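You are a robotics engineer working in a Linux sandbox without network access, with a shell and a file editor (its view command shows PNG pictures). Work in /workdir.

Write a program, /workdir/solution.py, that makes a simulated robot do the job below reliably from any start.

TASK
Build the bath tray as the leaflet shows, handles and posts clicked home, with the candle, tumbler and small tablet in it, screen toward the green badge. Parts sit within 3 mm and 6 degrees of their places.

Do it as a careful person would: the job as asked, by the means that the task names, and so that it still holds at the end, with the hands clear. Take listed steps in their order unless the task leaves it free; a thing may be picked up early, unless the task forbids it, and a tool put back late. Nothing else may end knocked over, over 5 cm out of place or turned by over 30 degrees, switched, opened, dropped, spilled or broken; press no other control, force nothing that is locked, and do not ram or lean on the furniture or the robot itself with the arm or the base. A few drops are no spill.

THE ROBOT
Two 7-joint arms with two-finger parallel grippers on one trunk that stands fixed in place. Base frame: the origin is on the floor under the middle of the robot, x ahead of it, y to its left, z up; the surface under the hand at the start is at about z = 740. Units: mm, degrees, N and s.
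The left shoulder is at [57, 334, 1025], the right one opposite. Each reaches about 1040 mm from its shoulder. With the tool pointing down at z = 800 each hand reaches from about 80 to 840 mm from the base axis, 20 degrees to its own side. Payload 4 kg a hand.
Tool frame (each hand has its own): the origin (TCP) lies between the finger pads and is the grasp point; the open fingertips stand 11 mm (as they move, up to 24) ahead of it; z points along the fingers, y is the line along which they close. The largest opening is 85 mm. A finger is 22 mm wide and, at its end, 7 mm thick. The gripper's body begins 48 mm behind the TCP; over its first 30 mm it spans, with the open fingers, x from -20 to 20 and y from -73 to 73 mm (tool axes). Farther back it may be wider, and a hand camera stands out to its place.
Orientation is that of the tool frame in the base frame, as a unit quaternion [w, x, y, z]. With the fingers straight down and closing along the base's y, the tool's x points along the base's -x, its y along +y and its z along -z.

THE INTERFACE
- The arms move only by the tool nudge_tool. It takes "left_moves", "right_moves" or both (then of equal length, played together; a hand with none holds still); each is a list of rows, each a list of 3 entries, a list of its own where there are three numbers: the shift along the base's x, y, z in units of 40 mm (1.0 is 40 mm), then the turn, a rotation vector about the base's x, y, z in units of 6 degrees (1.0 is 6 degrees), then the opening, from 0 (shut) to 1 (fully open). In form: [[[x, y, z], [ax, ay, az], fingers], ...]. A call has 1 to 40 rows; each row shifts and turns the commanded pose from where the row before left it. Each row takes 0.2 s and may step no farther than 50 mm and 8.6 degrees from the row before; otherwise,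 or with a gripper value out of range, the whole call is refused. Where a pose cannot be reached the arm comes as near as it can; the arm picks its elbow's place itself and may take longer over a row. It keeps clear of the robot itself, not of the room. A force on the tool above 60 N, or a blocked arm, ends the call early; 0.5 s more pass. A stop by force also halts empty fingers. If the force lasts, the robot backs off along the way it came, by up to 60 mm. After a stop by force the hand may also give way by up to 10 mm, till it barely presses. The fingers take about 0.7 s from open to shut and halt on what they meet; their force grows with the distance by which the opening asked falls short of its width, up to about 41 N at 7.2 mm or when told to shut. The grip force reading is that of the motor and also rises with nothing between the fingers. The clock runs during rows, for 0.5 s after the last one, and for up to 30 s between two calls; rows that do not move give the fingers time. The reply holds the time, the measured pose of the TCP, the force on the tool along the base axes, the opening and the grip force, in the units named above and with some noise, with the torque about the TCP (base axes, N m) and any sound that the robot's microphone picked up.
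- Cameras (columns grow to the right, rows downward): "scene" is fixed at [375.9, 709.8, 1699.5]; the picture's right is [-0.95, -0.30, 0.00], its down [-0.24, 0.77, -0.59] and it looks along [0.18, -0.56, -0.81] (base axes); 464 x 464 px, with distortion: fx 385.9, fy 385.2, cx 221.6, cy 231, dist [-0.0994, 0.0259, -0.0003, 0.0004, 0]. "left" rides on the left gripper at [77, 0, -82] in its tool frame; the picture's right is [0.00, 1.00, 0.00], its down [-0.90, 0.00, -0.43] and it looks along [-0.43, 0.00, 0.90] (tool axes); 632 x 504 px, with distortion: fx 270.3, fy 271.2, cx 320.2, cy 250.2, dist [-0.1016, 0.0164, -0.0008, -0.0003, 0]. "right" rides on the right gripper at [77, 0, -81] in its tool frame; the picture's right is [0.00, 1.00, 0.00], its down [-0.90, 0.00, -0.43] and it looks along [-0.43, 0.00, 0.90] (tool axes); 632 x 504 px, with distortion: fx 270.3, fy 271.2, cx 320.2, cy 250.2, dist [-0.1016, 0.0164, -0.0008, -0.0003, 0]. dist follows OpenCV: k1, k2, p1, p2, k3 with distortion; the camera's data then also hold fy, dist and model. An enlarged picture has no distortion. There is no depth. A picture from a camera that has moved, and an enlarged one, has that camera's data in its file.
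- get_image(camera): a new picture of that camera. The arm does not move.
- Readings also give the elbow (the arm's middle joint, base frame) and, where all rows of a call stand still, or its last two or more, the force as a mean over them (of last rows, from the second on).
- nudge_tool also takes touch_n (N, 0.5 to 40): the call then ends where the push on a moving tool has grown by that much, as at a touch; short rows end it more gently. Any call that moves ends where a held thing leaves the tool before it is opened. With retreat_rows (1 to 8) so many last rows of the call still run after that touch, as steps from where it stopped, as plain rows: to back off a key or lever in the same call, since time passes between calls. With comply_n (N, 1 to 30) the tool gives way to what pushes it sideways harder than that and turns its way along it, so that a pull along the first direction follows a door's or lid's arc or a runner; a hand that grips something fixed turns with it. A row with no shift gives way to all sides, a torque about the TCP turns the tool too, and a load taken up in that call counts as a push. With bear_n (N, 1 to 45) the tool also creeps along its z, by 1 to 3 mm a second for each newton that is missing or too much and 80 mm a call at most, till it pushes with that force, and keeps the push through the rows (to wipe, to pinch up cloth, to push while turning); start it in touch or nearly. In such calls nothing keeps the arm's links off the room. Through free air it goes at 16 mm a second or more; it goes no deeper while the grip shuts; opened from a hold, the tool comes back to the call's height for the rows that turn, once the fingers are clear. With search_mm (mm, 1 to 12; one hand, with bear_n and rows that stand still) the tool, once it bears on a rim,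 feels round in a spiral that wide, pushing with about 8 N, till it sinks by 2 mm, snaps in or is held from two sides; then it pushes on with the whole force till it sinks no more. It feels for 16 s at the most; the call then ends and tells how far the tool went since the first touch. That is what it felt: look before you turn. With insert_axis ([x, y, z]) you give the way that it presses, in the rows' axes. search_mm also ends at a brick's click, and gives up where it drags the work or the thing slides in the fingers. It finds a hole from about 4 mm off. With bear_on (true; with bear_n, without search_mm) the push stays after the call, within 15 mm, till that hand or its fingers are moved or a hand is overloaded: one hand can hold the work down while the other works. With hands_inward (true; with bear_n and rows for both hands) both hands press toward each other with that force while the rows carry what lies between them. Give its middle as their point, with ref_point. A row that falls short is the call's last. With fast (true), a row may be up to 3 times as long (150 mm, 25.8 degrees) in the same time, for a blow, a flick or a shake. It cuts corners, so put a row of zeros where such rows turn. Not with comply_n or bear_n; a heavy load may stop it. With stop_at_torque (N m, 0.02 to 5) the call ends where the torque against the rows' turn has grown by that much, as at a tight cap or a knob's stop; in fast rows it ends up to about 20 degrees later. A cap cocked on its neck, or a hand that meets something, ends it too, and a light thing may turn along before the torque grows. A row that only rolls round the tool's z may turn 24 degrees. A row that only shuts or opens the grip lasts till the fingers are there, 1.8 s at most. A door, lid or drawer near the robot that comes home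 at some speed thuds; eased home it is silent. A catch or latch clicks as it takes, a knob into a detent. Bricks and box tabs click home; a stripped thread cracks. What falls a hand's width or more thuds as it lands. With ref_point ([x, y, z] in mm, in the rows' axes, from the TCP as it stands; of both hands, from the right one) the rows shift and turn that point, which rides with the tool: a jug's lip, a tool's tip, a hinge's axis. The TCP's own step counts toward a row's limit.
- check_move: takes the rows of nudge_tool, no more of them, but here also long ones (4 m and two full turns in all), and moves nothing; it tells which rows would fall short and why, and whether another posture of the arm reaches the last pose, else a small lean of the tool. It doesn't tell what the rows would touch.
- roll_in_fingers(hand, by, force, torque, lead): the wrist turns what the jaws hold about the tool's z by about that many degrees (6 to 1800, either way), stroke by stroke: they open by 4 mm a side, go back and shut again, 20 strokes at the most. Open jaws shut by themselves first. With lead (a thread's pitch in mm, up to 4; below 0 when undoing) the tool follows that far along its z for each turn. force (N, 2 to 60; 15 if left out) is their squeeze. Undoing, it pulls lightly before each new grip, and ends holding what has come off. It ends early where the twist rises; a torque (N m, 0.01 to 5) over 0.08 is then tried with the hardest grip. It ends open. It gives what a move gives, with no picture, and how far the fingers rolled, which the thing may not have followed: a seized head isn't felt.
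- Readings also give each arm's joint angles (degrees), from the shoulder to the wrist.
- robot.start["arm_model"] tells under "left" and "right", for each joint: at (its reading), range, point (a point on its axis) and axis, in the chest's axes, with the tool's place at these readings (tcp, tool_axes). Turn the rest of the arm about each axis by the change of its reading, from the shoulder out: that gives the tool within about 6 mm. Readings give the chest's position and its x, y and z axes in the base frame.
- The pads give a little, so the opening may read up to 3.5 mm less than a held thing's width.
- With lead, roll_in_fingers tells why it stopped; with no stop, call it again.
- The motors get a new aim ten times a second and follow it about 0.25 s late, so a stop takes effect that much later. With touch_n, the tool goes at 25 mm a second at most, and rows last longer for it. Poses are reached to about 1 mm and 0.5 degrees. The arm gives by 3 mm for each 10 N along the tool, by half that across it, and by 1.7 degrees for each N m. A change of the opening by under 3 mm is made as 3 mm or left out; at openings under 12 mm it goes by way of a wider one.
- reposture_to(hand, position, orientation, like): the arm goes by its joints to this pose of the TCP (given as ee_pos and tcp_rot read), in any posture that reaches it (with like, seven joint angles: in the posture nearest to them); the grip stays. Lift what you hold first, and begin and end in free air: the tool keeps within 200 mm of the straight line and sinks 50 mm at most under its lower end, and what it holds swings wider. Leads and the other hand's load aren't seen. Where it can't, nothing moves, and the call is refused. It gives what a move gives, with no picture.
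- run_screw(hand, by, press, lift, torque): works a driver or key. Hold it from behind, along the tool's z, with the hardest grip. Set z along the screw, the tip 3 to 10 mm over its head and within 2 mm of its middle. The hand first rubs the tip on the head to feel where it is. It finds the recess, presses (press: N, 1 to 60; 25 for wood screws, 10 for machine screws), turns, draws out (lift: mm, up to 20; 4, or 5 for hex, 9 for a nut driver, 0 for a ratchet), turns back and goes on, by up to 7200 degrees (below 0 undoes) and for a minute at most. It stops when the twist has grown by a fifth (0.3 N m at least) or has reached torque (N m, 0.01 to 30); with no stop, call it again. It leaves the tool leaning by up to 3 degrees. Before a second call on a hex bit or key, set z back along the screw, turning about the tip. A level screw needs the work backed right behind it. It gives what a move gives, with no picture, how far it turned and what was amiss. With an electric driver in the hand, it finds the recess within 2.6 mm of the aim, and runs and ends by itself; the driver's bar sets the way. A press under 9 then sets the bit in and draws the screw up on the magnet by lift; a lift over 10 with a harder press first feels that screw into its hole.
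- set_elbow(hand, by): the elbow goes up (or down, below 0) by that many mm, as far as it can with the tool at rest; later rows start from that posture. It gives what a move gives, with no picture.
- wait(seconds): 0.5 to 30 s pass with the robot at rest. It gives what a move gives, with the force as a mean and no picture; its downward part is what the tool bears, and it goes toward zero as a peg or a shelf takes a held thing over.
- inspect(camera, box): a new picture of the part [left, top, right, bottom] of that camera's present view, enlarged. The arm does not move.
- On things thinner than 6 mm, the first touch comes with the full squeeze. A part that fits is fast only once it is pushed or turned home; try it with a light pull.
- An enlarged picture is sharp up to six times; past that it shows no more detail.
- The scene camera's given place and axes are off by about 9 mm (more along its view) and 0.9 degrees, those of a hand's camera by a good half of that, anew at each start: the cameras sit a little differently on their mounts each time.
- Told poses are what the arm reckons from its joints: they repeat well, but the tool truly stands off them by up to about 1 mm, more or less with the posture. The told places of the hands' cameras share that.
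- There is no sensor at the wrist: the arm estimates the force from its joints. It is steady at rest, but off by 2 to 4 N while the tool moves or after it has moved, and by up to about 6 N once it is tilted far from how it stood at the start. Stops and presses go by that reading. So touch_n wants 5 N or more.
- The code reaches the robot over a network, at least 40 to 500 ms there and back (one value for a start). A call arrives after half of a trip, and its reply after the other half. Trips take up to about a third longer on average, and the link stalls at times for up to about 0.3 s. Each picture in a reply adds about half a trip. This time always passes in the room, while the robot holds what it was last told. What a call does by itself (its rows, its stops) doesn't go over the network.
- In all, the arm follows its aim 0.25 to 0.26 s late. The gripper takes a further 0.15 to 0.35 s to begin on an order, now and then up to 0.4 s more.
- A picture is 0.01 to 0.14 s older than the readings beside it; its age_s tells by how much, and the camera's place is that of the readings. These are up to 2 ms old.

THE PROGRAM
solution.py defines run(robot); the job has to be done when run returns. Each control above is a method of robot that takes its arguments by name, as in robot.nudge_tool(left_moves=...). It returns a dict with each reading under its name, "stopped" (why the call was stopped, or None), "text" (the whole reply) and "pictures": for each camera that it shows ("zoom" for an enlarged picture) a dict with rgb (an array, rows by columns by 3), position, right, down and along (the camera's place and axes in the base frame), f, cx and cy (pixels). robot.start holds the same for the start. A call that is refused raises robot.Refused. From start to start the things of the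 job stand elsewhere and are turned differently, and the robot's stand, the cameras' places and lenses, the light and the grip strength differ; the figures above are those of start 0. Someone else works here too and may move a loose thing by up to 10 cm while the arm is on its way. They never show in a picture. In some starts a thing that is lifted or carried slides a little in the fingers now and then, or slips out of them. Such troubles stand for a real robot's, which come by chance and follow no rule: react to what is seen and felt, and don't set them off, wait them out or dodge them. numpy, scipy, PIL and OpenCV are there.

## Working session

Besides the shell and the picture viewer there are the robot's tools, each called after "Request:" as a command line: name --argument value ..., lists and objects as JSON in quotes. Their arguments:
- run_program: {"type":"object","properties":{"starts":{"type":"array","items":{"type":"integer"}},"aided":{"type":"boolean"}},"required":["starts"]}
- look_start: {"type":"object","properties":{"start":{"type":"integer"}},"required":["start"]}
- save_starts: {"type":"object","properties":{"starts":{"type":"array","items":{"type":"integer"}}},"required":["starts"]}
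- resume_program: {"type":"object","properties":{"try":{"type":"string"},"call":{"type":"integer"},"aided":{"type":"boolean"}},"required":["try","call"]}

Start 0 reads:
t: 0.0
left_ee_pos: [504.4, 317.2, 995.6]
left_tcp_rot: [0.001, 0.001, 1.0, 0.0]
left_force: [0.0, 0.0, 0.0]
left_wrist_torque: [0.0, 0.0, 0.0]
left_width: 85.2
left_gripper_force: 0.0
left_joint angles: [-37.1, 35.2, -64.8, 88.5, 32.3, 77.0, 149.0]
left_elbow: [244.1, 480.9, 1371.9]
right_ee_pos: [523.6, -145.9, 1034.9]
right_tcp_rot: [0.0, 0.0, 1.0, 0.001]
right_force: [0.0, 0.0, 0.0]
right_wrist_torque: [0.0, 0.0, 0.0]
right_width: 85.2
right_gripper_force: 0.0
right_joint angles: [-0.9, 31.9, -39.9, 72.6, 19.9, 82.3, 142.8]
right_elbow: [279.1, -340.2, 1384.0]
chest position: [0.2, 0.1, 1024.8]
chest axes: [[1.0, 0.0, 0.0], [0.0, 1.0, 0.0], [0.0, 0.0, 1.0]]
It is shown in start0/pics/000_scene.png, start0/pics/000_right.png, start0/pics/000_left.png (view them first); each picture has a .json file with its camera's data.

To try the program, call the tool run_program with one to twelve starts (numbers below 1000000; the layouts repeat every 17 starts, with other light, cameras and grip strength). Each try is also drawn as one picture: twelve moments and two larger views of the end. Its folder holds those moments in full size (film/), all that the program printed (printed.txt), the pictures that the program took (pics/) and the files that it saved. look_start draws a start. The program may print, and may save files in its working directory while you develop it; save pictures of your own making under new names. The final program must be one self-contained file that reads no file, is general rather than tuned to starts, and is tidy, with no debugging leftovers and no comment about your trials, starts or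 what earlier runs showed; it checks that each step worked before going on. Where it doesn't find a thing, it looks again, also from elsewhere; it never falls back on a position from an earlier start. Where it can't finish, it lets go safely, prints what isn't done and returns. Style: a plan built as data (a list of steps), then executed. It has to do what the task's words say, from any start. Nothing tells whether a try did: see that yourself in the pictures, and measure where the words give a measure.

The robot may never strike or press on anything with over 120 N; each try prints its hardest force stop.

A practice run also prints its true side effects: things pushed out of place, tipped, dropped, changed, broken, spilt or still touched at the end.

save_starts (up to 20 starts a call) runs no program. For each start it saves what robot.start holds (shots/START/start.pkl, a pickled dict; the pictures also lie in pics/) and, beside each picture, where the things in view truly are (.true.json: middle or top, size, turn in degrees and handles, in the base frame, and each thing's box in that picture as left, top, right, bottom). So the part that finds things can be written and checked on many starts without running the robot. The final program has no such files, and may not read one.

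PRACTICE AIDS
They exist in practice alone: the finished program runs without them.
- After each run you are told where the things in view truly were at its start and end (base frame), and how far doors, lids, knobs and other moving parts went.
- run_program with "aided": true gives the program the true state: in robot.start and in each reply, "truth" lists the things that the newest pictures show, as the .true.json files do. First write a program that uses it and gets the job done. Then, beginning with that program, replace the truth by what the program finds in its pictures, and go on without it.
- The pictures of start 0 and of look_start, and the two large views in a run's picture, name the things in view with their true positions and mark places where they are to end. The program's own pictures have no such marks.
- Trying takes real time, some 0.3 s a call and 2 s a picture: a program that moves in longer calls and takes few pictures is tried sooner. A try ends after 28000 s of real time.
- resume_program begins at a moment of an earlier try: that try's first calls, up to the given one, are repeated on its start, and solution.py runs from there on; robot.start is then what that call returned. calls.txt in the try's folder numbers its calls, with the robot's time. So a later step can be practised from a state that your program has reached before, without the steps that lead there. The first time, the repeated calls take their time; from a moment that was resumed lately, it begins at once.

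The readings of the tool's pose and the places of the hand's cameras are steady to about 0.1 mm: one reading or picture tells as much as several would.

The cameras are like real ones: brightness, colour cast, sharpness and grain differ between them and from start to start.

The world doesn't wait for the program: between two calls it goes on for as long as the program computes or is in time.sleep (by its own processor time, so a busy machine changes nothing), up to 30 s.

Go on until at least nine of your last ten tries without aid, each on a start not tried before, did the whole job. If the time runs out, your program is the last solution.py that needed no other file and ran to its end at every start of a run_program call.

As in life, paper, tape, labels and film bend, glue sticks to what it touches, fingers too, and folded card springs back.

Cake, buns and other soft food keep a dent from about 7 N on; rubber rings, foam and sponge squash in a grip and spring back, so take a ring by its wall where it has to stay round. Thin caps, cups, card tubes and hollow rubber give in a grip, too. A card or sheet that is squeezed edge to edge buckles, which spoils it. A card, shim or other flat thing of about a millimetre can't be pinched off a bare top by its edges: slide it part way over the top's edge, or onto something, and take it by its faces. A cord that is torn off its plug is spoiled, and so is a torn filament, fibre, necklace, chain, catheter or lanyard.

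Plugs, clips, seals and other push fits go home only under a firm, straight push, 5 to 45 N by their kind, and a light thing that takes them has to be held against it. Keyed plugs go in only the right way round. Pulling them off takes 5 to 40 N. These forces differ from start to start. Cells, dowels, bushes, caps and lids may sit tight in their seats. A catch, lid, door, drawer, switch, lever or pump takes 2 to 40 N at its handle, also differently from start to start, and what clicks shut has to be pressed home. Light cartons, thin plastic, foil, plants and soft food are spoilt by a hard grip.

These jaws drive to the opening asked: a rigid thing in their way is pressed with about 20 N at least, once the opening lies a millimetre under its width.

```bash
cd /workdir; ls -laR . | head -50; cat start0/pics/*.json; nproc; python3 -c "import cv2, numpy, scipy; print(cv2.__version__, numpy.__version__, scipy.__version__)"
```

```text
.:
total 16
drwxr-xr-x  4 agent agent 4096 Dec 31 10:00 .
drwxr-xr-x 22 root  root  4096 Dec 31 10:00 ..
drwxr-xr-x  2 agent agent 4096 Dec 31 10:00 pics
drwxr-xr-x  3 agent agent 4096 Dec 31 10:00 start0

./pics:
total 8
drwxr-xr-x 2 agent agent 4096 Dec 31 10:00 .
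drwxr-xr-x 4 agent agent 4096 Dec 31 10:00 ..

./start0:
total 12
drwxr-xr-x 3 agent agent 4096 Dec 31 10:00 .
drwxr-xr-x 4 agent agent 4096 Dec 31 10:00 ..
drwxr-xr-x 2 agent agent 4096 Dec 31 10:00 pics

./start0/pics:
total 1248
drwxr-xr-x 2 agent agent   4096 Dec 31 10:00 .
drwxr-xr-x 3 agent agent   4096 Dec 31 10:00 ..
-rw-r--r-- 1 agent agent    273 Jan  1  1970 000_left.json
-rw-r--r-- 1 agent agent 427071 Jan  1  1970 000_left.png
-rw-r--r-- 1 agent agent    272 Jan  1  1970 000_right.json
-rw-r--r-- 1 agent agent 479441 Jan  1  1970 000_right.png
-rw-r--r-- 1 agent agent    276 Jan  1  1970 000_scene.json
-rw-r--r-- 1 agent agent 342097 Jan  1  1970 000_scene.png
{"position": [428.5, 317.9, 1076.1], "right": [-0.0007, 1.0, 0.0003], "down": [0.9027, 0.0005, 0.4302], "along": [0.4301, 0.0006, -0.9027], "f": 270.3, "cx": 320.2, "cy": 250.2, "fy": 271.2, "dist": [-0.1016, 0.0164, -0.0008, -0.0003, 0], "model": "radial", "age_s": 0.019}{"position": [446.5, -146.1, 1116.3], "right": [-0.0012, 1.0, 0.0026], "down": [0.9031, -0.0, 0.4293], "along": [0.4293, 0.0028, -0.9031], "f": 270.3, "cx": 320.2, "cy": 250.2, "fy": 271.2, "dist": [-0.1016, 0.0164, -0.0008, -0.0003, 0], "model": "radial", "age_s": 0.032}{"position": [375.9, 709.8, 1699.5], "right": [-0.9532, -0.3023, 0.0], "down": [-0.2448, 0.7719, -0.5867], "along": [0.1773, -0.5592, -0.8098], "f": 385.9, "cx": 221.6, "cy": 231.0, "fy": 385.2, "dist": [-0.0994, 0.0259, -0.0003, 0.0004, 0], "model": "radial", "age_s": 0.028}2
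4.12.0 2.3.5 1.16.1
```

View /workdir/start0/pics/000_scene.png

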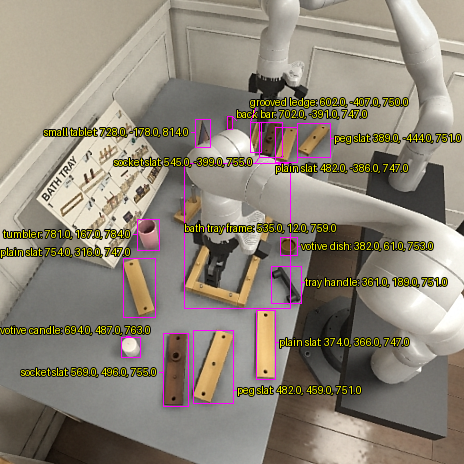

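View /workdir/start0/pics/000_right.png

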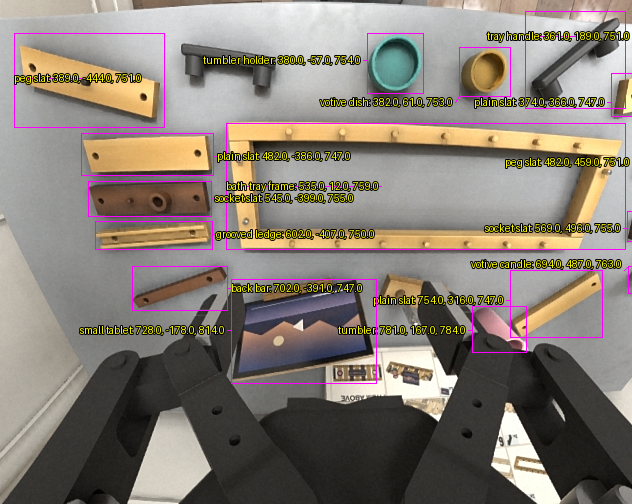

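View /workdir/start0/pics/000_left.png

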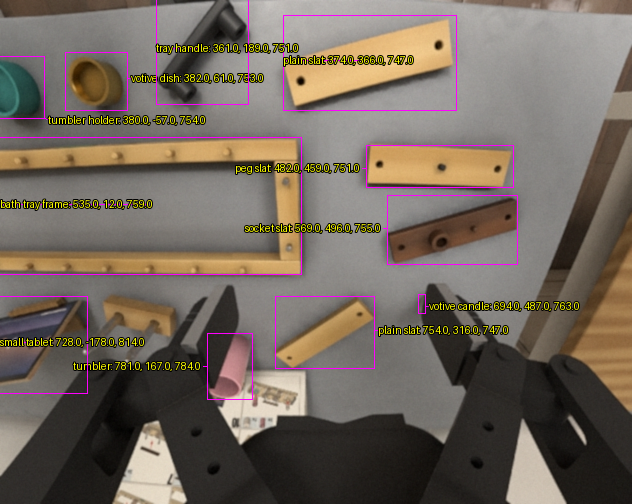

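Request:
save_starts --starts '[0,1,2,3,4,5,6,7,8,9,10,11,12,13,14,15,16]'

```text
shots/0: start.pkl, pics/000_scene.true.json, pics/000_right.true.json, pics/000_left.true.json
shots/1: start.pkl, pics/000_scene.true.json, pics/000_right.true.json, pics/000_left.true.json
shots/2: start.pkl, pics/000_scene.true.json, pics/000_right.true.json, pics/000_left.true.json
shots/3: start.pkl, pics/000_scene.true.json, pics/000_right.true.json, pics/000_left.true.json
shots/4: start.pkl, pics/000_scene.true.json, pics/000_right.true.json, pics/000_left.true.json
shots/5: start.pkl, pics/000_scene.true.json, pics/000_right.true.json, pics/000_left.true.json
shots/6: start.pkl, pics/000_scene.true.json, pics/000_right.true.json, pics/000_left.true.json
shots/7: start.pkl, pics/000_scene.true.json, pics/000_right.true.json, pics/000_left.true.json
shots/8: start.pkl, pics/000_scene.true.json, pics/000_right.true.json, pics/000_left.true.json
shots/9: start.pkl, pics/000_scene.true.json, pics/000_right.true.json, pics/000_left.true.json
shots/10: start.pkl, pics/000_scene.true.json, pics/000_right.true.json, pics/000_left.true.json
shots/11: start.pkl, pics/000_scene.true.json, pics/000_right.true.json, pics/000_left.true.json
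shots/12: start.pkl, pics/000_scene.true.json, pics/000_right.true.json, pics/000_left.true.json
shots/13: start.pkl, pics/000_scene.true.json, pics/000_right.true.json, pics/000_left.true.json
shots/14: start.pkl, pics/000_scene.true.json, pics/000_right.true.json, pics/000_left.true.json
shots/15: start.pkl, pics/000_scene.true.json, pics/000_right.true.json, pics/000_left.true.json
shots/16: start.pkl, pics/000_scene.true.json, pics/000_right.true.json, pics/000_left.true.json
```

Request:
look_start --start 1

```text
t: 0.0
left_ee_pos: [500.5, 211.7, 1038.1]
left_tcp_rot: [0.0, 0.0, 1.0, 0.0]
left_force: [0.0, 0.0, 0.0]
left_wrist_torque: [0.0, 0.0, 0.0]
left_width: 85.2
left_gripper_force: 0.0
left_joint angles: [-5.9, 24.1, -31.8, 81.3, 12.7, 78.2, 153.8]
left_elbow: [227.0, 354.1, 1410.0]
right_ee_pos: [493.6, -227.7, 1040.3]
right_tcp_rot: [0.001, 0.0, 1.0, 0.0]
right_force: [0.0, 0.0, 0.0]
right_wrist_torque: [0.0, 0.0, 0.0]
right_width: 85.2
right_gripper_force: 0.0
right_joint angles: [-25.5, 33.0, -66.1, 82.5, 30.0, 83.6, 139.7]
right_elbow: [257.9, -435.1, 1381.2]
chest position: [-0.0, 0.0, 1024.6]
chest axes: [[1.0, 0.0, 0.0], [0.0, 1.0, 0.0], [0.0, 0.0, 1.0]]
pictures: runs/002_start1/pics/000_scene.png, runs/002_start1/pics/000_right.png, runs/002_start1/pics/000_left.png
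```

```bash
cd /workdir; ls shots/0 shots/0/pics; cat shots/0/pics/000_right.true.json; echo; cat shots/0/pics/000_scene.true.json; python3 -c "
import pickle
d=pickle.load(open('shots/0/start.pkl','rb'))
for k,v in d.items():
    if k!='pictures': print(k,v)
for k,v in d['pictures'].items(): print(k,{a:(b if a!='rgb' else b.shape) for a,b in v.items()})
"
```

```text
shots/0:
pics
start.pkl

shots/0/pics:
000_left.json
000_left.png
000_left.true.json
000_right.json
000_right.png
000_right.true.json
000_scene.json
000_scene.png
000_scene.true.json
{"time_s": 0.0, "things": [{"name": "bath tray frame", "centre": [535.0, 12.0, 759.0], "size": [550.0, 172.0, 39.0], "yaw": -91.0, "tilt": 0, "foot_top_z": [740.0, 779.0], "box": [226, 123, 625, 249]}, {"name": "peg slat", "centre": [482.0, 459.0, 751.0], "size": [44.0, 176.0, 23.0], "yaw": 179.0, "tilt": 0, "foot_top_z": [740.0, 763.0], "box": [635, 149, 648, 177]}, {"name": "plain slat", "centre": [482.0, -386.0, 747.0], "size": [44.0, 176.0, 14.0], "yaw": -1.0, "tilt": 0, "foot_top_z": [740.0, 754.0], "box": [81, 133, 213, 175]}, {"name": "socket slat", "centre": [569.0, 496.0, 755.0], "size": [44.0, 176.0, 30.0], "yaw": -163.0, "tilt": 0, "foot_top_z": [740.0, 770.0], "box": [627, 211, 649, 241]}, {"name": "plain slat", "centre": [374.0, 366.0, 747.0], "size": [44.0, 176.0, 14.0], "yaw": -166.0, "tilt": 0, "foot_top_z": [740.0, 754.0], "box": [611, 73, 646, 116]}, {"name": "socket slat", "centre": [545.0, -399.0, 755.0], "size": [44.0, 176.0, 30.0], "yaw": 0.0, "tilt": 0, "foot_top_z": [740.0, 770.0], "box": [88, 181, 211, 216]}, {"name": "plain slat", "centre": [754.0, 316.0, 747.0], "size": [44.0, 176.0, 14.0], "yaw": 40.0, "tilt": 0, "foot_top_z": [740.0, 754.0], "box": [510, 270, 602, 337]}, {"name": "peg slat", "centre":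 [389.0, -444.0, 751.0], "size": [44.0, 176.0, 23.0], "yaw": -17.0, "tilt": 0, "foot_top_z": [740.0, 763.0], "box": [14, 33, 164, 127]}, {"name": "back bar", "centre": [702.0, -391.0, 747.0], "size": [180.0, 20.0, 14.0], "yaw": 110.0, "tilt": 0, "foot_top_z": [740.0, 754.0], "box": [132, 266, 227, 310]}, {"name": "grooved ledge", "centre": [602.0, -407.0, 750.0], "size": [180.0, 26.0, 20.0], "yaw": -86.0, "tilt": 0, "foot_top_z": [740.0, 760.0], "box": [95, 221, 212, 249]}, {"name": "votive dish", "centre": [382.0, 61.0, 753.0], "size": [48.0, 48.0, 25.0], "yaw": -21.0, "tilt": 0, "foot_top_z": [740.0, 765.0], "box": [459, 47, 510, 96]}, {"name": "tumbler holder", "centre": [380.0, -57.0, 754.0], "size": [59.0, 59.0, 27.0], "yaw": -132.0, "tilt": 0, "foot_top_z": [740.0, 767.0], "box": [367, 33, 423, 93]}, {"name": "votive candle", "centre": [694.0, 487.0, 763.0], "size": [38.0, 38.0, 46.0], "yaw": -7.0, "tilt": 0, "foot_top_z": [740.0, 786.0], "box": [628, 266, 649, 293]}, {"name": "tumbler", "centre": [781.0, 167.0, 784.0], "size": [55.0, 54.0, 88.0], "yaw": 50.0, "tilt": 0, "foot_top_z": [740.0, 828.0], "box": [472, 306, 526, 352]}, {"name": "small tablet", "centre": [728.0, -178.0, 814.0], "size": [200.0, 7.0, 135.0], "yaw": -76.0, "tilt": 16, "foot_top_z": [748.0, 880.0], "box": [231, 279, 376, 383]}, {"name": "tray handle", "centre": [361.0, 189.0, 751.0], "size": [22.0, 112.0, 33.0], "yaw": -137.0, "tilt": 90, "foot_top_z": [740.0, 762.0], "box": [525, 11, 625, 108]}]}
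{"time_s": 0.0, "things": [{"name": "bath tray frame", "centre": [535.0, 12.0, 759.0], "size": [550.0, 172.0, 39.0], "yaw": -91.0, "tilt": 0, "foot_top_z": [740.0, 779.0], "box": [184, 163, 290, 308]}, {"name": "peg slat", "centre": [482.0, 459.0, 751.0], "size": [44.0, 176.0, 23.0], "yaw": 179.0, "tilt": 0, "foot_top_z": [740.0, 763.0], "box": [193, 330, 233, 403]}, {"name": "plain slat", "centre": [482.0, -386.0, 747.0], "size": [44.0, 176.0, 14.0], "yaw": -1.0, "tilt": 0, "foot_top_z": [740.0, 754.0], "box": [275, 127, 297, 162]}, {"name": "socket slat", "centre": [569.0, 496.0, 755.0], "size": [44.0, 176.0, 30.0], "yaw": -163.0, "tilt": 0, "foot_top_z": [740.0, 770.0], "box": [163, 333, 188, 406]}, {"name": "plain slat", "centre": [374.0, 366.0, 747.0], "size": [44.0, 176.0, 14.0], "yaw": -166.0, "tilt": 0, "foot_top_z": [740.0, 754.0], "box": [256, 310, 275, 379]}, {"name": "socket slat", "centre": [545.0, -399.0, 755.0], "size": [44.0, 176.0, 30.0], "yaw": 0.0, "tilt": 0, "foot_top_z": [740.0, 770.0], "box": [259, 122, 282, 157]}, {"name": "plain slat", "centre": [754.0, 316.0, 747.0], "size": [44.0, 176.0, 14.0], "yaw": 40.0, "tilt": 0, "foot_top_z": [740.0, 754.0], "box": [123, 258, 155, 317]}, {"name": "peg slat", "centre": [389.0, -444.0, 751.0], "size": [44.0, 176.0, 23.0], "yaw": -17.0, "tilt": 0, "foot_top_z": [740.0, 763.0], "box": [297, 123, 330, 157]}, {"name": "back bar", "centre": [702.0, -391.0, 747.0], "size": [180.0, 20.0, 14.0], "yaw": 110.0, "tilt": 0, "foot_top_z": [740.0, 754.0], "box": [227, 116, 232, 129]}, {"name": "grooved ledge", "centre": [602.0, -407.0, 750.0], "size": [180.0, 26.0, 20.0], "yaw": -86.0, "tilt": 0, "foot_top_z": [740.0, 760.0], "box": [250, 122, 261, 152]}, {"name": "votive dish", "centre": [382.0, 61.0, 753.0], "size": [48.0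, 48.0, 25.0], "yaw": -21.0, "tilt": 0, "foot_top_z": [740.0, 765.0], "box": [280, 237, 297, 255]}, {"name": "tumbler holder", "centre": [380.0, -57.0, 754.0], "size": [59.0, 59.0, 27.0], "yaw": -132.0, "tilt": 0, "foot_top_z": [740.0, 767.0]}, {"name": "votive candle", "centre": [694.0, 487.0, 763.0], "size": [38.0, 38.0, 46.0], "yaw": -7.0, "tilt": 0, "foot_top_z": [740.0, 786.0], "box": [121, 337, 140, 357]}, {"name": "tumbler", "centre": [781.0, 167.0, 784.0], "size": [55.0, 54.0, 88.0], "yaw": 50.0, "tilt": 0, "foot_top_z": [740.0, 828.0], "box": [137, 219, 159, 250]}, {"name": "small tablet", "centre": [728.0, -178.0, 814.0], "size": [200.0, 7.0, 135.0], "yaw": -76.0, "tilt": 16, "foot_top_z": [748.0, 880.0], "box": [195, 119, 210, 147]}, {"name": "tray handle", "centre": [361.0, 189.0, 751.0], "size": [22.0, 112.0, 33.0], "yaw": -137.0, "tilt": 90, "foot_top_z": [740.0, 762.0], "box": [271, 266, 301, 303]}]}stopped None
text t: 0.0
left_ee_pos: [504.4, 317.2, 995.6]
left_tcp_rot: [0.001, 0.001, 1.0, 0.0]
left_force: [0.0, 0.0, 0.0]
left_wrist_torque: [0.0, 0.0, 0.0]
left_width: 85.2
left_gripper_force: 0.0
left_joint angles: [-37.1, 35.2, -64.8, 88.5, 32.3, 77.0, 149.0]
left_elbow: [244.1, 480.9, 1371.9]
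right_ee_pos: [523.6, -145.9, 1034.9]
right_tcp_rot: [0.0, 0.0, 1.0, 0.001]
right_force: [0.0, 0.0, 0.0]
right_wrist_torque: [0.0, 0.0, 0.0]
right_width: 85.2
right_gripper_force: 0.0
right_joint angles: [-0.9, 31.9, -39.9, 72.6, 19.9, 82.3, 142.8]
right_elbow: [279.1, -340.2, 1384.0]
chest position: [0.2, 0.1, 1024.8]
chest axes: [[1.0, 0.0, 0.0], [0.0, 1.0, 0.0], [0.0, 0.0, 1.0]]
t 0.0
left_ee_pos [504.4, 317.2, 995.6]
left_tcp_rot [0.001, 0.001, 1.0, 0.0]
left_force [0.0, 0.0, 0.0]
left_wrist_torque [0.0, 0.0, 0.0]
left_width 85.2
left_gripper_force 0.0
left_joint angles [-37.1, 35.2, -64.8, 88.5, 32.3, 77.0, 149.0]
left_elbow [244.1, 480.9, 1371.9]
right_ee_pos [523.6, -145.9, 1034.9]
right_tcp_rot [0.0, 0.0, 1.0, 0.001]
right_force [0.0, 0.0, 0.0]
right_wrist_torque [0.0, 0.0, 0.0]
right_width 85.2
right_gripper_force 0.0
right_joint angles [-0.9, 31.9, -39.9, 72.6, 19.9, 82.3, 142.8]
right_elbow [279.1, -340.2, 1384.0]
chest position [0.2, 0.1, 1024.8]
chest axes [[1.0, 0.0, 0.0], [0.0, 1.0, 0.0], [0.0, 0.0, 1.0]]
arm_model {'left': {'at': [-37.13, 35.17, -64.84, 88.49, 32.35, 77.03, 149.01], 'range': [[-175.0, 175.0], [-126.0, 126.0], [-175.0, 175.0], [2.0, 145.0], [-175.0, 175.0], [-117.0, 117.0], [-175.0, 175.0]], 'point': [[60.0, 330.0, -128.4], [56.8, 334.3, 0.0], [149.5, 412.5, 172.0], [244.0, 480.6, 347.3], [416.0, 370.9, 304.1], [504.4, 317.5, 280.4], [504.4, 317.3, 112.9]], 'axis': [[0.0, 0.0, -1.0], [-0.6036, 0.7973, 0.0], [0.4592, 0.3477, 0.8174], [0.3333, 0.7856, -0.5214], [0.8352, -0.5026, -0.2233], [0.5156, 0.8568, 0.0002], [0.0011, -0.0004, -1.0]], 'slides': [False, False, False, False, False, False, False], 'tcp': [504.6, 317.2, -29.1], 'tool_axes': [[-1.0, 0.0009, -0.0011], [0.0009, 1.0, -0.0004], [0.0011, -0.0004, -1.0]]}, 'right': {'at': [-0.9, 31.94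, -39.88, 72.57, 19.92, 82.28, 142.78], 'range': [[-175.0, 175.0], [-126.0, 126.0], [-175.0, 175.0], [2.0, 145.0], [-175.0, 175.0], [-117.0, 117.0], [-175.0, 175.0]], 'point': [[60.0, -330.0, -128.4], [59.9, -335.4, 0.0], [171.1, -343.5, 178.5], [279.0, -340.3, 359.2], [440.1, -210.4, 333.6], [523.6, -146.8, 319.5], [523.5, -146.3, 152.1]], 'axis': [[0.0, 0.0, 1.0], [0.0157, 0.9999, 0.0], [-0.529, 0.0083, -0.8486], [-0.532, 0.7758, 0.3393], [-0.7893, -0.5995, 0.1332], [-0.6047, 0.7965, 0.0017], [0.0001, -0.002, 1.0]], 'slides': [False, False, False, False, False, False, False], 'tcp': [523.5, -146.0, 10.0], 'tool_axes': [[-1.0, 0.0002, 0.0001], [0.0002, 1.0, 0.002], [-0.0001, 0.002, -1.0]]}}
scene {'position': array([ 375.9,  709.8, 1699.5]), 'right': array([-0.9532, -0.3023,  0.    ]), 'down': array([-0.2448,  0.7719, -0.5867]), 'along': array([ 0.1773, -0.5592, -0.8098]), 'f': 385.9, 'cx': 221.6, 'cy': 231.0, 'fy': 385.2, 'dist': array([-0.0994,  0.0259, -0.0003,  0.0004,  0.    ]), 'model': 'radial', 'age_s': 0.028, 'rgb': (464, 464, 3)}
right {'position': array([ 446.5, -146.1, 1116.3]), 'right': array([-0.0012,  1.    ,  0.0026]), 'down': array([ 0.9031, -0.    ,  0.4293]), 'along': array([ 0.4293,  0.0028, -0.9031]), 'f': 270.3, 'cx': 320.2, 'cy': 250.2, 'fy': 271.2, 'dist': array([-0.1016,  0.0164, -0.0008, -0.0003,  0.    ]), 'model': 'radial', 'age_s': 0.032, 'rgb': (504, 632, 3)}
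left {'position': array([ 428.5,  317.9, 1076.1]), 'right': array([-7.e-04,  1.e+00,  3.e-04]), 'down': array([9.027e-01, 5.000e-04, 4.302e-01]), 'along': array([ 4.301e-01,  6.000e-04, -9.027e-01]), 'f': 270.3, 'cx': 320.2, 'cy': 250.2, 'fy': 271.2, 'dist': array([-0.1016,  0.0164, -0.0008, -0.0003,  0.    ]), 'model': 'radial', 'age_s': 0.019, 'rgb': (504, 632, 3)}
```

View /workdir/runs/002_start1/pics/000_scene.png

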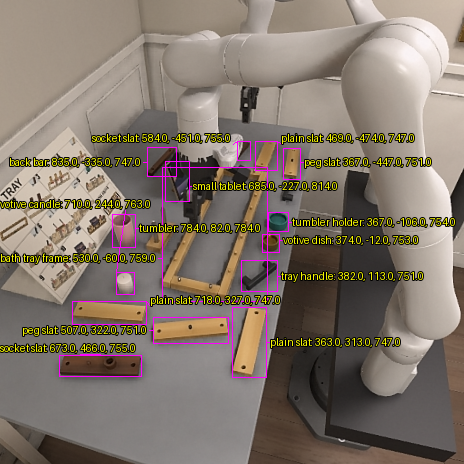

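View /workdir/runs/002_start1/pics/000_right.png

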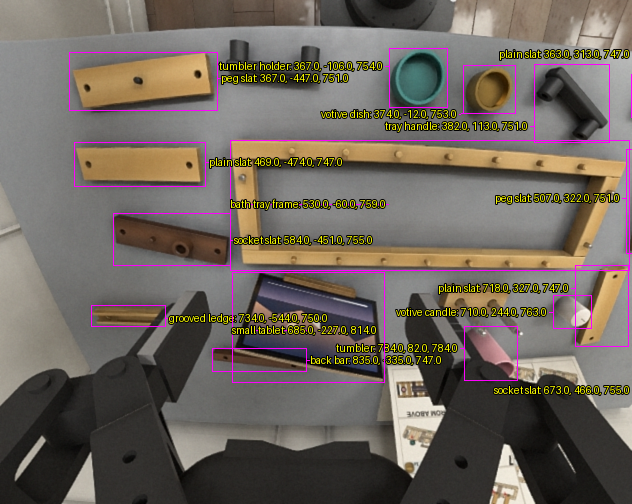

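```bash
cd /workdir; mkdir -p dev; cat > dev/mont.py <<'E'
import sys, cv2, numpy as np
def mont(files, out, cols=3, scale=1.0):
    ims=[cv2.imread(f) if isinstance(f,str) else f for f in files]
    ims=[cv2.resize(i,None,fx=scale,fy=scale,interpolation=cv2.INTER_CUBIC if scale>1 else cv2.INTER_AREA) for i in ims]
    h=max(i.shape[0] for i in ims); w=max(i.shape[1] for i in ims)
    rows=(len(ims)+cols-1)//cols
    M=np.zeros((rows*h,cols*w,3),np.uint8)
    for k,i in enumerate(ims):
        M[(k//cols)*h:(k//cols)*h+i.shape[0],(k%cols)*w:(k%cols)*w+i.shape[1]]=i
    cv2.imwrite(out,M)
if __name__=='__main__':
    mont(sys.argv[4:],sys.argv[1],int(sys.argv[2]),float(sys.argv[3]))
E
python3 dev/mont.py dev/m.png 3 1.3 shots/{0,2,3,4,5,6}/pics/000_scene.png
python3 - <<'E'
import json
for s in range(17):
    seen={}
    for c in ['scene','left','right']:
        for t in json.load(open(f'/workdir/shots/{s}/pics/000_{c}.true.json'))['things']:
            seen[(t['name'],tuple(t.get('centre',[0])))]=t
    print('---',s)
    if s<3:
      for k,t in sorted(seen.items()):
        print({a:b for a,b in t.items() if a!='box'})
    else:
      print(sorted(k[0] for k in seen))
E
```

```text
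--- 0
{'name': 'back bar', 'centre': [702.0, -391.0, 747.0], 'size': [180.0, 20.0, 14.0], 'yaw': 110.0, 'tilt': 0, 'foot_top_z': [740.0, 754.0]}
{'name': 'bath tray frame', 'centre': [535.0, 12.0, 759.0], 'size': [550.0, 172.0, 39.0], 'yaw': -91.0, 'tilt': 0, 'foot_top_z': [740.0, 779.0]}
{'name': 'grooved ledge', 'centre': [602.0, -407.0, 750.0], 'size': [180.0, 26.0, 20.0], 'yaw': -86.0, 'tilt': 0, 'foot_top_z': [740.0, 760.0]}
{'name': 'peg slat', 'centre': [389.0, -444.0, 751.0], 'size': [44.0, 176.0, 23.0], 'yaw': -17.0, 'tilt': 0, 'foot_top_z': [740.0, 763.0]}
{'name': 'peg slat', 'centre': [482.0, 459.0, 751.0], 'size': [44.0, 176.0, 23.0], 'yaw': 179.0, 'tilt': 0, 'foot_top_z': [740.0, 763.0]}
{'name': 'plain slat', 'centre': [374.0, 366.0, 747.0], 'size': [44.0, 176.0, 14.0], 'yaw': -166.0, 'tilt': 0, 'foot_top_z': [740.0, 754.0]}
{'name': 'plain slat', 'centre': [482.0, -386.0, 747.0], 'size': [44.0, 176.0, 14.0], 'yaw': -1.0, 'tilt': 0, 'foot_top_z': [740.0, 754.0]}
{'name': 'plain slat', 'centre': [754.0, 316.0, 747.0], 'size': [44.0, 176.0, 14.0], 'yaw': 40.0, 'tilt': 0, 'foot_top_z': [740.0, 754.0]}
{'name': 'small tablet', 'centre': [728.0, -178.0, 814.0], 'size': [200.0, 7.0, 135.0], 'yaw': -76.0, 'tilt': 16, 'foot_top_z': [748.0, 880.0]}
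{'name': 'socket slat', 'centre': [545.0, -399.0, 755.0], 'size': [44.0, 176.0, 30.0], 'yaw': 0.0, 'tilt': 0, 'foot_top_z': [740.0, 770.0]}
{'name': 'socket slat', 'centre': [569.0, 496.0, 755.0], 'size': [44.0, 176.0, 30.0], 'yaw': -163.0, 'tilt': 0, 'foot_top_z': [740.0, 770.0]}
{'name': 'tray handle', 'centre': [361.0, 189.0, 751.0], 'size': [22.0, 112.0, 33.0], 'yaw': -137.0, 'tilt': 90, 'foot_top_z': [740.0, 762.0]}
{'name': 'tumbler', 'centre': [781.0, 167.0, 784.0], 'size': [55.0, 54.0, 88.0], 'yaw': 50.0, 'tilt': 0, 'foot_top_z': [740.0, 828.0]}
{'name': 'tumbler holder', 'centre': [380.0, -57.0, 754.0], 'size': [59.0, 59.0, 27.0], 'yaw': -132.0, 'tilt': 0, 'foot_top_z': [740.0, 767.0]}
{'name': 'votive candle', 'centre': [694.0, 487.0, 763.0], 'size': [38.0, 38.0, 46.0], 'yaw': -7.0, 'tilt': 0, 'foot_top_z': [740.0, 786.0]}
{'name': 'votive dish', 'centre': [382.0, 61.0, 753.0], 'size': [48.0, 48.0, 25.0], 'yaw': -21.0, 'tilt': 0, 'foot_top_z': [740.0, 765.0]}
--- 1
{'name': 'back bar', 'centre': [835.0, -335.0, 747.0], 'size': [180.0, 20.0, 14.0], 'yaw': 83.0, 'tilt': 0, 'foot_top_z': [740.0, 754.0]}
{'name': 'bath tray frame', 'centre': [530.0, -60.0, 759.0], 'size': [550.0, 172.0, 39.0], 'yaw': -91.0, 'tilt': 0, 'foot_top_z': [740.0, 779.0]}
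{'name': 'grooved ledge', 'centre': [734.0, -544.0, 750.0], 'size': [180.0, 26.0, 20.0], 'yaw': 91.0, 'tilt': 0, 'foot_top_z': [740.0, 760.0]}
{'name': 'peg slat', 'centre': [367.0, -447.0, 751.0], 'size': [44.0, 176.0, 23.0], 'yaw': 3.0, 'tilt': 0, 'foot_top_z': [740.0, 763.0]}
{'name': 'peg slat', 'centre': [507.0, 322.0, 751.0], 'size': [44.0, 176.0, 23.0], 'yaw': 111.0, 'tilt': 0, 'foot_top_z': [740.0, 763.0]}
{'name': 'plain slat', 'centre': [363.0, 313.0, 747.0], 'size': [44.0, 176.0, 14.0], 'yaw': -179.0, 'tilt': 0, 'foot_top_z': [740.0, 754.0]}
{'name': 'plain slat', 'centre': [469.0, -474.0, 747.0], 'size': [44.0, 176.0, 14.0], 'yaw': -2.0, 'tilt': 0, 'foot_top_z': [740.0, 754.0]}
{'name': 'plain slat', 'centre': [718.0, 327.0, 747.0], 'size': [44.0, 176.0, 14.0], 'yaw': 100.0, 'tilt': 0, 'foot_top_z': [740.0, 754.0]}
{'name': 'small tablet', 'centre': [685.0, -227.0, 814.0], 'size': [200.0, 7.0, 135.0], 'yaw': -106.0, 'tilt': 16, 'foot_top_z': [748.0, 880.0]}
{'name': 'socket slat', 'centre': [584.0, -451.0, 755.0], 'size': [44.0, 176.0, 30.0], 'yaw': -12.0, 'tilt': 0, 'foot_top_z': [740.0, 770.0]}
{'name': 'socket slat', 'centre': [673.0, 466.0, 755.0], 'size': [44.0, 176.0, 30.0], 'yaw': 105.0, 'tilt': 0, 'foot_top_z': [740.0, 770.0]}
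{'name': 'tray handle', 'centre': [382.0, 113.0, 751.0], 'size': [22.0, 112.0, 33.0], 'yaw': 148.0, 'tilt': 90, 'foot_top_z': [740.0, 762.0]}
{'name': 'tumbler', 'centre': [784.0, 82.0, 784.0], 'size': [55.0, 54.0, 88.0], 'yaw': -8.0, 'tilt': 0, 'foot_top_z': [740.0, 828.0]}
{'name': 'tumbler holder', 'centre': [367.0, -106.0, 754.0], 'size': [59.0, 59.0, 27.0], 'yaw': 119.0, 'tilt': 0, 'foot_top_z': [740.0, 767.0]}
{'name': 'votive candle', 'centre': [710.0, 244.0, 763.0], 'size': [38.0, 38.0, 46.0], 'yaw': -50.0, 'tilt': 0, 'foot_top_z': [740.0, 786.0]}
{'name': 'votive dish', 'centre': [374.0, -12.0, 753.0], 'size': [48.0, 48.0, 25.0], 'yaw': -93.0, 'tilt': 0, 'foot_top_z': [740.0, 765.0]}
--- 2
{'name': 'back bar', 'centre': [865.0, -307.0, 747.0], 'size': [180.0, 20.0, 14.0], 'yaw': -165.0, 'tilt': 0, 'foot_top_z': [740.0, 754.0]}
{'name': 'bath tray frame', 'centre': [564.0, 27.0, 759.0], 'size': [550.0, 172.0, 39.0], 'yaw': -90.0, 'tilt': 0, 'foot_top_z': [740.0, 779.0]}
{'name': 'grooved ledge', 'centre': [633.0, -361.0, 750.0], 'size': [180.0, 26.0, 20.0], 'yaw': -89.0, 'tilt': 0, 'foot_top_z': [740.0, 760.0]}
{'name': 'peg slat', 'centre': [371.0, -351.0, 751.0], 'size': [44.0, 176.0, 23.0], 'yaw': 9.0, 'tilt': 0, 'foot_top_z': [740.0, 763.0]}
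{'name': 'peg slat', 'centre': [466.0, 486.0, 751.0], 'size': [44.0, 176.0, 23.0], 'yaw': -5.0, 'tilt': 0, 'foot_top_z': [740.0, 763.0]}
{'name': 'plain slat', 'centre': [387.0, 408.0, 747.0], 'size': [44.0, 176.0, 14.0], 'yaw': -8.0, 'tilt': 0, 'foot_top_z': [740.0, 754.0]}
{'name': 'plain slat', 'centre': [466.0, -369.0, 747.0], 'size': [44.0, 176.0, 14.0], 'yaw': 2.0, 'tilt': 0, 'foot_top_z': [740.0, 754.0]}
{'name': 'plain slat', 'centre': [630.0, 453.0, 747.0], 'size': [44.0, 176.0, 14.0], 'yaw': -4.0, 'tilt': 0, 'foot_top_z': [740.0, 754.0]}
{'name': 'small tablet', 'centre': [743.0, -110.0, 814.0], 'size': [200.0, 7.0, 135.0], 'yaw': -99.0, 'tilt': 16, 'foot_top_z': [748.0, 880.0]}
{'name': 'socket slat', 'centre': [543.0, -356.0, 755.0], 'size': [44.0, 176.0, 30.0], 'yaw': 1.0, 'tilt': 0, 'foot_top_z': [740.0, 770.0]}
{'name': 'socket slat', 'centre': [561.0, 476.0, 755.0], 'size': [44.0, 176.0, 30.0], 'yaw': 1.0, 'tilt': 0, 'foot_top_z': [740.0, 770.0]}
{'name': 'tray handle', 'centre': [396.0, 238.0, 751.0], 'size': [22.0, 112.0, 33.0], 'yaw': -146.0, 'tilt': 90, 'foot_top_z': [740.0, 762.0]}
{'name': 'tumbler', 'centre': [790.0, 419.0, 784.0], 'size': [55.0, 54.0, 88.0], 'yaw': 179.0, 'tilt': 0, 'foot_top_z': [740.0, 828.0]}
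{'name': 'tumbler holder', 'centre': [410.0, -38.0, 754.0], 'size': [59.0, 59.0, 27.0], 'yaw': 173.0, 'tilt': 0, 'foot_top_z': [740.0, 767.0]}
{'name': 'votive candle', 'centre': [759.0, 186.0, 763.0], 'size': [38.0, 38.0, 46.0], 'yaw': 101.0, 'tilt': 0, 'foot_top_z': [740.0, 786.0]}
{'name': 'votive dish', 'centre': [407.0, 95.0, 753.0], 'size': [48.0, 48.0, 25.0], 'yaw': 66.0, 'tilt': 0, 'foot_top_z': [740.0, 765.0]}
--- 3
['back bar', 'bath tray frame', 'grooved ledge', 'peg slat', 'peg slat', 'plain slat', 'plain slat', 'plain slat', 'small tablet', 'socket slat', 'socket slat', 'tray handle', 'tumbler', 'tumbler holder', 'votive candle', 'votive dish']
--- 4
['back bar', 'bath tray frame', 'grooved ledge', 'peg slat', 'peg slat', 'plain slat', 'plain slat', 'plain slat', 'small tablet', 'socket slat', 'socket slat', 'tray handle', 'tumbler', 'tumbler holder', 'votive candle', 'votive dish']
--- 5
['back bar', 'bath tray frame', 'grooved ledge', 'peg slat', 'peg slat', 'plain slat', 'plain slat', 'plain slat', 'small tablet', 'socket slat', 'socket slat', 'tray handle', 'tumbler', 'tumbler holder', 'votive candle', 'votive dish']
--- 6
['back bar', 'bath tray frame', 'grooved ledge', 'peg slat', 'peg slat', 'plain slat', 'plain slat', 'plain slat', 'small tablet', 'socket slat', 'socket slat', 'tray handle', 'tumbler', 'tumbler holder', 'votive candle', 'votive dish']
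--- 7
['back bar', 'bath tray frame', 'grooved ledge', 'peg slat', 'peg slat', 'plain slat', 'plain slat', 'plain slat', 'small tablet', 'socket slat', 'socket slat', 'tray handle', 'tumbler', 'tumbler holder', 'votive candle', 'votive dish']
--- 8
['back bar', 'bath tray frame', 'grooved ledge', 'peg slat', 'peg slat', 'plain slat', 'plain slat', 'plain slat', 'small tablet', 'socket slat', 'socket slat', 'tray handle', 'tumbler', 'tumbler holder', 'votive candle', 'votive dish']
--- 9
['back bar', 'bath tray frame', 'grooved ledge', 'peg slat', 'peg slat', 'plain slat', 'plain slat', 'plain slat', 'small tablet', 'socket slat', 'socket slat', 'tray handle', 'tumbler', 'tumbler holder', 'votive candle', 'votive dish']
--- 10
['back bar', 'bath tray frame', 'grooved ledge', 'peg slat', 'peg slat', 'plain slat', 'plain slat', 'plain slat', 'small tablet', 'socket slat', 'socket slat', 'tray handle', 'tumbler', 'tumbler holder', 'votive candle', 'votive dish']
--- 11
['back bar', 'bath tray frame', 'grooved ledge', 'peg slat', 'peg slat', 'plain slat', 'plain slat', 'plain slat', 'small tablet', 'socket slat', 'socket slat', 'tray handle', 'tumbler', 'tumbler holder', 'votive candle', 'votive dish']
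--- 12
['back bar', 'bath tray frame', 'grooved ledge', 'peg slat', 'peg slat', 'plain slat', 'plain slat', 'plain slat', 'small tablet', 'socket slat', 'socket slat', 'tray handle', 'tumbler', 'tumbler holder', 'votive candle', 'votive dish']
--- 13
['back bar', 'bath tray frame', 'grooved ledge', 'peg slat', 'peg slat', 'plain slat', 'plain slat', 'plain slat', 'small tablet', 'socket slat', 'socket slat', 'tray handle', 'tumbler', 'tumbler holder', 'votive candle', 'votive dish']
--- 14
['back bar', 'bath tray frame', 'grooved ledge', 'peg slat', 'peg slat', 'plain slat', 'plain slat', 'plain slat', 'small tablet', 'socket slat', 'socket slat', 'tray handle', 'tumbler', 'tumbler holder', 'votive candle', 'votive dish']
--- 15
['back bar', 'bath tray frame', 'grooved ledge', 'peg slat', 'peg slat', 'plain slat', 'plain slat', 'plain slat', 'small tablet', 'socket slat', 'socket slat', 'tray handle', 'tumbler', 'tumbler holder', 'votive candle', 'votive dish']
--- 16
['back bar', 'bath tray frame', 'grooved ledge', 'peg slat', 'peg slat', 'plain slat', 'plain slat', 'plain slat', 'small tablet', 'socket slat', 'socket slat', 'tray handle', 'tumbler', 'tumbler holder', 'votive candle', 'votive dish']
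```

View /workdir/dev/m.png

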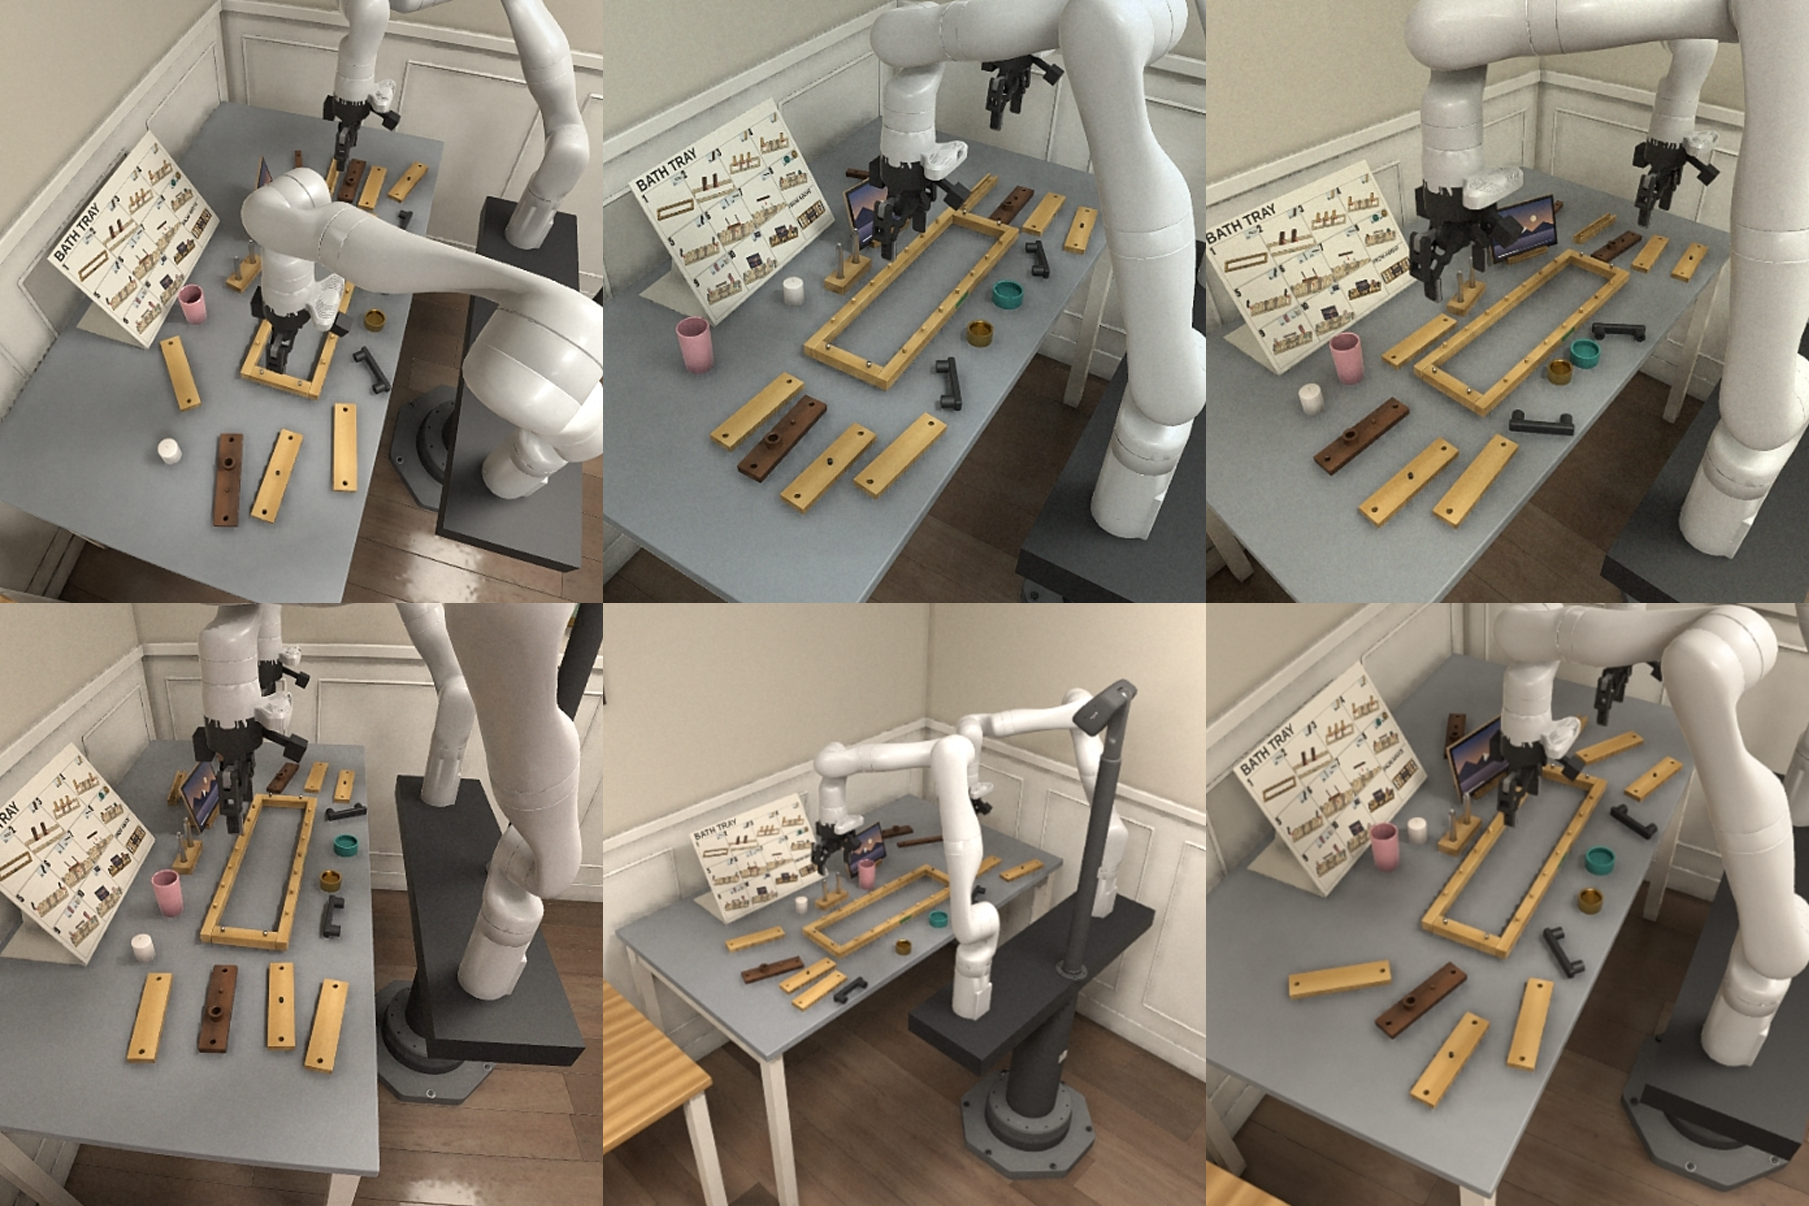

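```bash
cd /workdir; cat > dev/base.py <<'E'
import numpy as np, cv2, json, pickle
from scipy.spatial.transform import Rotation as Rot
DOWN=np.array([[-1.,0,0],[0,1,0],[0,0,-1]])
def q2R(q): return Rot.from_quat([q[1],q[2],q[3],q[0]]).as_matrix()
def rz(a): return Rot.from_euler('z',a,degrees=True).as_matrix()
def ry(a): return Rot.from_euler('y',a,degrees=True).as_matrix()
def rx(a): return Rot.from_euler('x',a,degrees=True).as_matrix()
class B:
    def __init__(s,robot):
        s.r=robot; s.last=robot.start; s.op={'left':1.,'right':1.}
    def pose(s,h): return np.array(s.last[h+'_ee_pos'],float), q2R(s.last[h+'_tcp_rot'])
    def go(s,h,p=None,R=None,op=None,step=40,still=0,**kw):
        p0,R0=s.pose(h)
        p=p0 if p is None else np.array(p,float); R=R0 if R is None else R
        if op is not None: s.op[h]=op
        w=Rot.from_matrix(R@R0.T).as_rotvec(degrees=True)
        n=int(max(1,np.ceil(np.linalg.norm(p-p0)/step),np.ceil(np.linalg.norm(w)/8)))
        rows=[[list((p-p0)/n/40),list(w/n/6),s.op[h]]]*n+[[[0,0,0],[0,0,0],s.op[h]]]*still
        s.last=s.r.nudge_tool(**{h+'_moves':rows},**kw)
        q,Rq=s.pose(h)
        print('go',h,p.round(1),'->',q,'rot err',np.round(Rot.from_matrix(Rq@R.T).as_rotvec(degrees=True),2),'F',s.last[h+'_force'],'w',s.last[h+'_width'],'t',s.last['t'],s.last['stopped'],list(s.last['pictures']))
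        return s.last
E
cat dev/base.py > solution.py; cat >> solution.py <<'E'
def run(robot):
    b=B(robot)
    print(robot.start.get('truth'))
    print([a for a in dir(robot) if not a.startswith('_')])
    r=b.go('left',[690,200,1090],ry(-65)@DOWN)
    print(r['text']); print(r.keys())
    r=robot.get_image(camera='left'); print(r['text'])
    r=robot.inspect(camera='left',box=[130,0,510,300]); print(r['text'],{k:(v if k!='rgb' else v.shape) for k,v in r['pictures']['zoom'].items()})
    for y in (0,100,200):
      for x in (150,260,370):
        robot.inspect(camera='left',box=[x,y,x+130,y+110])
    b.go('left',[500,300,1050],DOWN)
E
```

```text
(no output)
```

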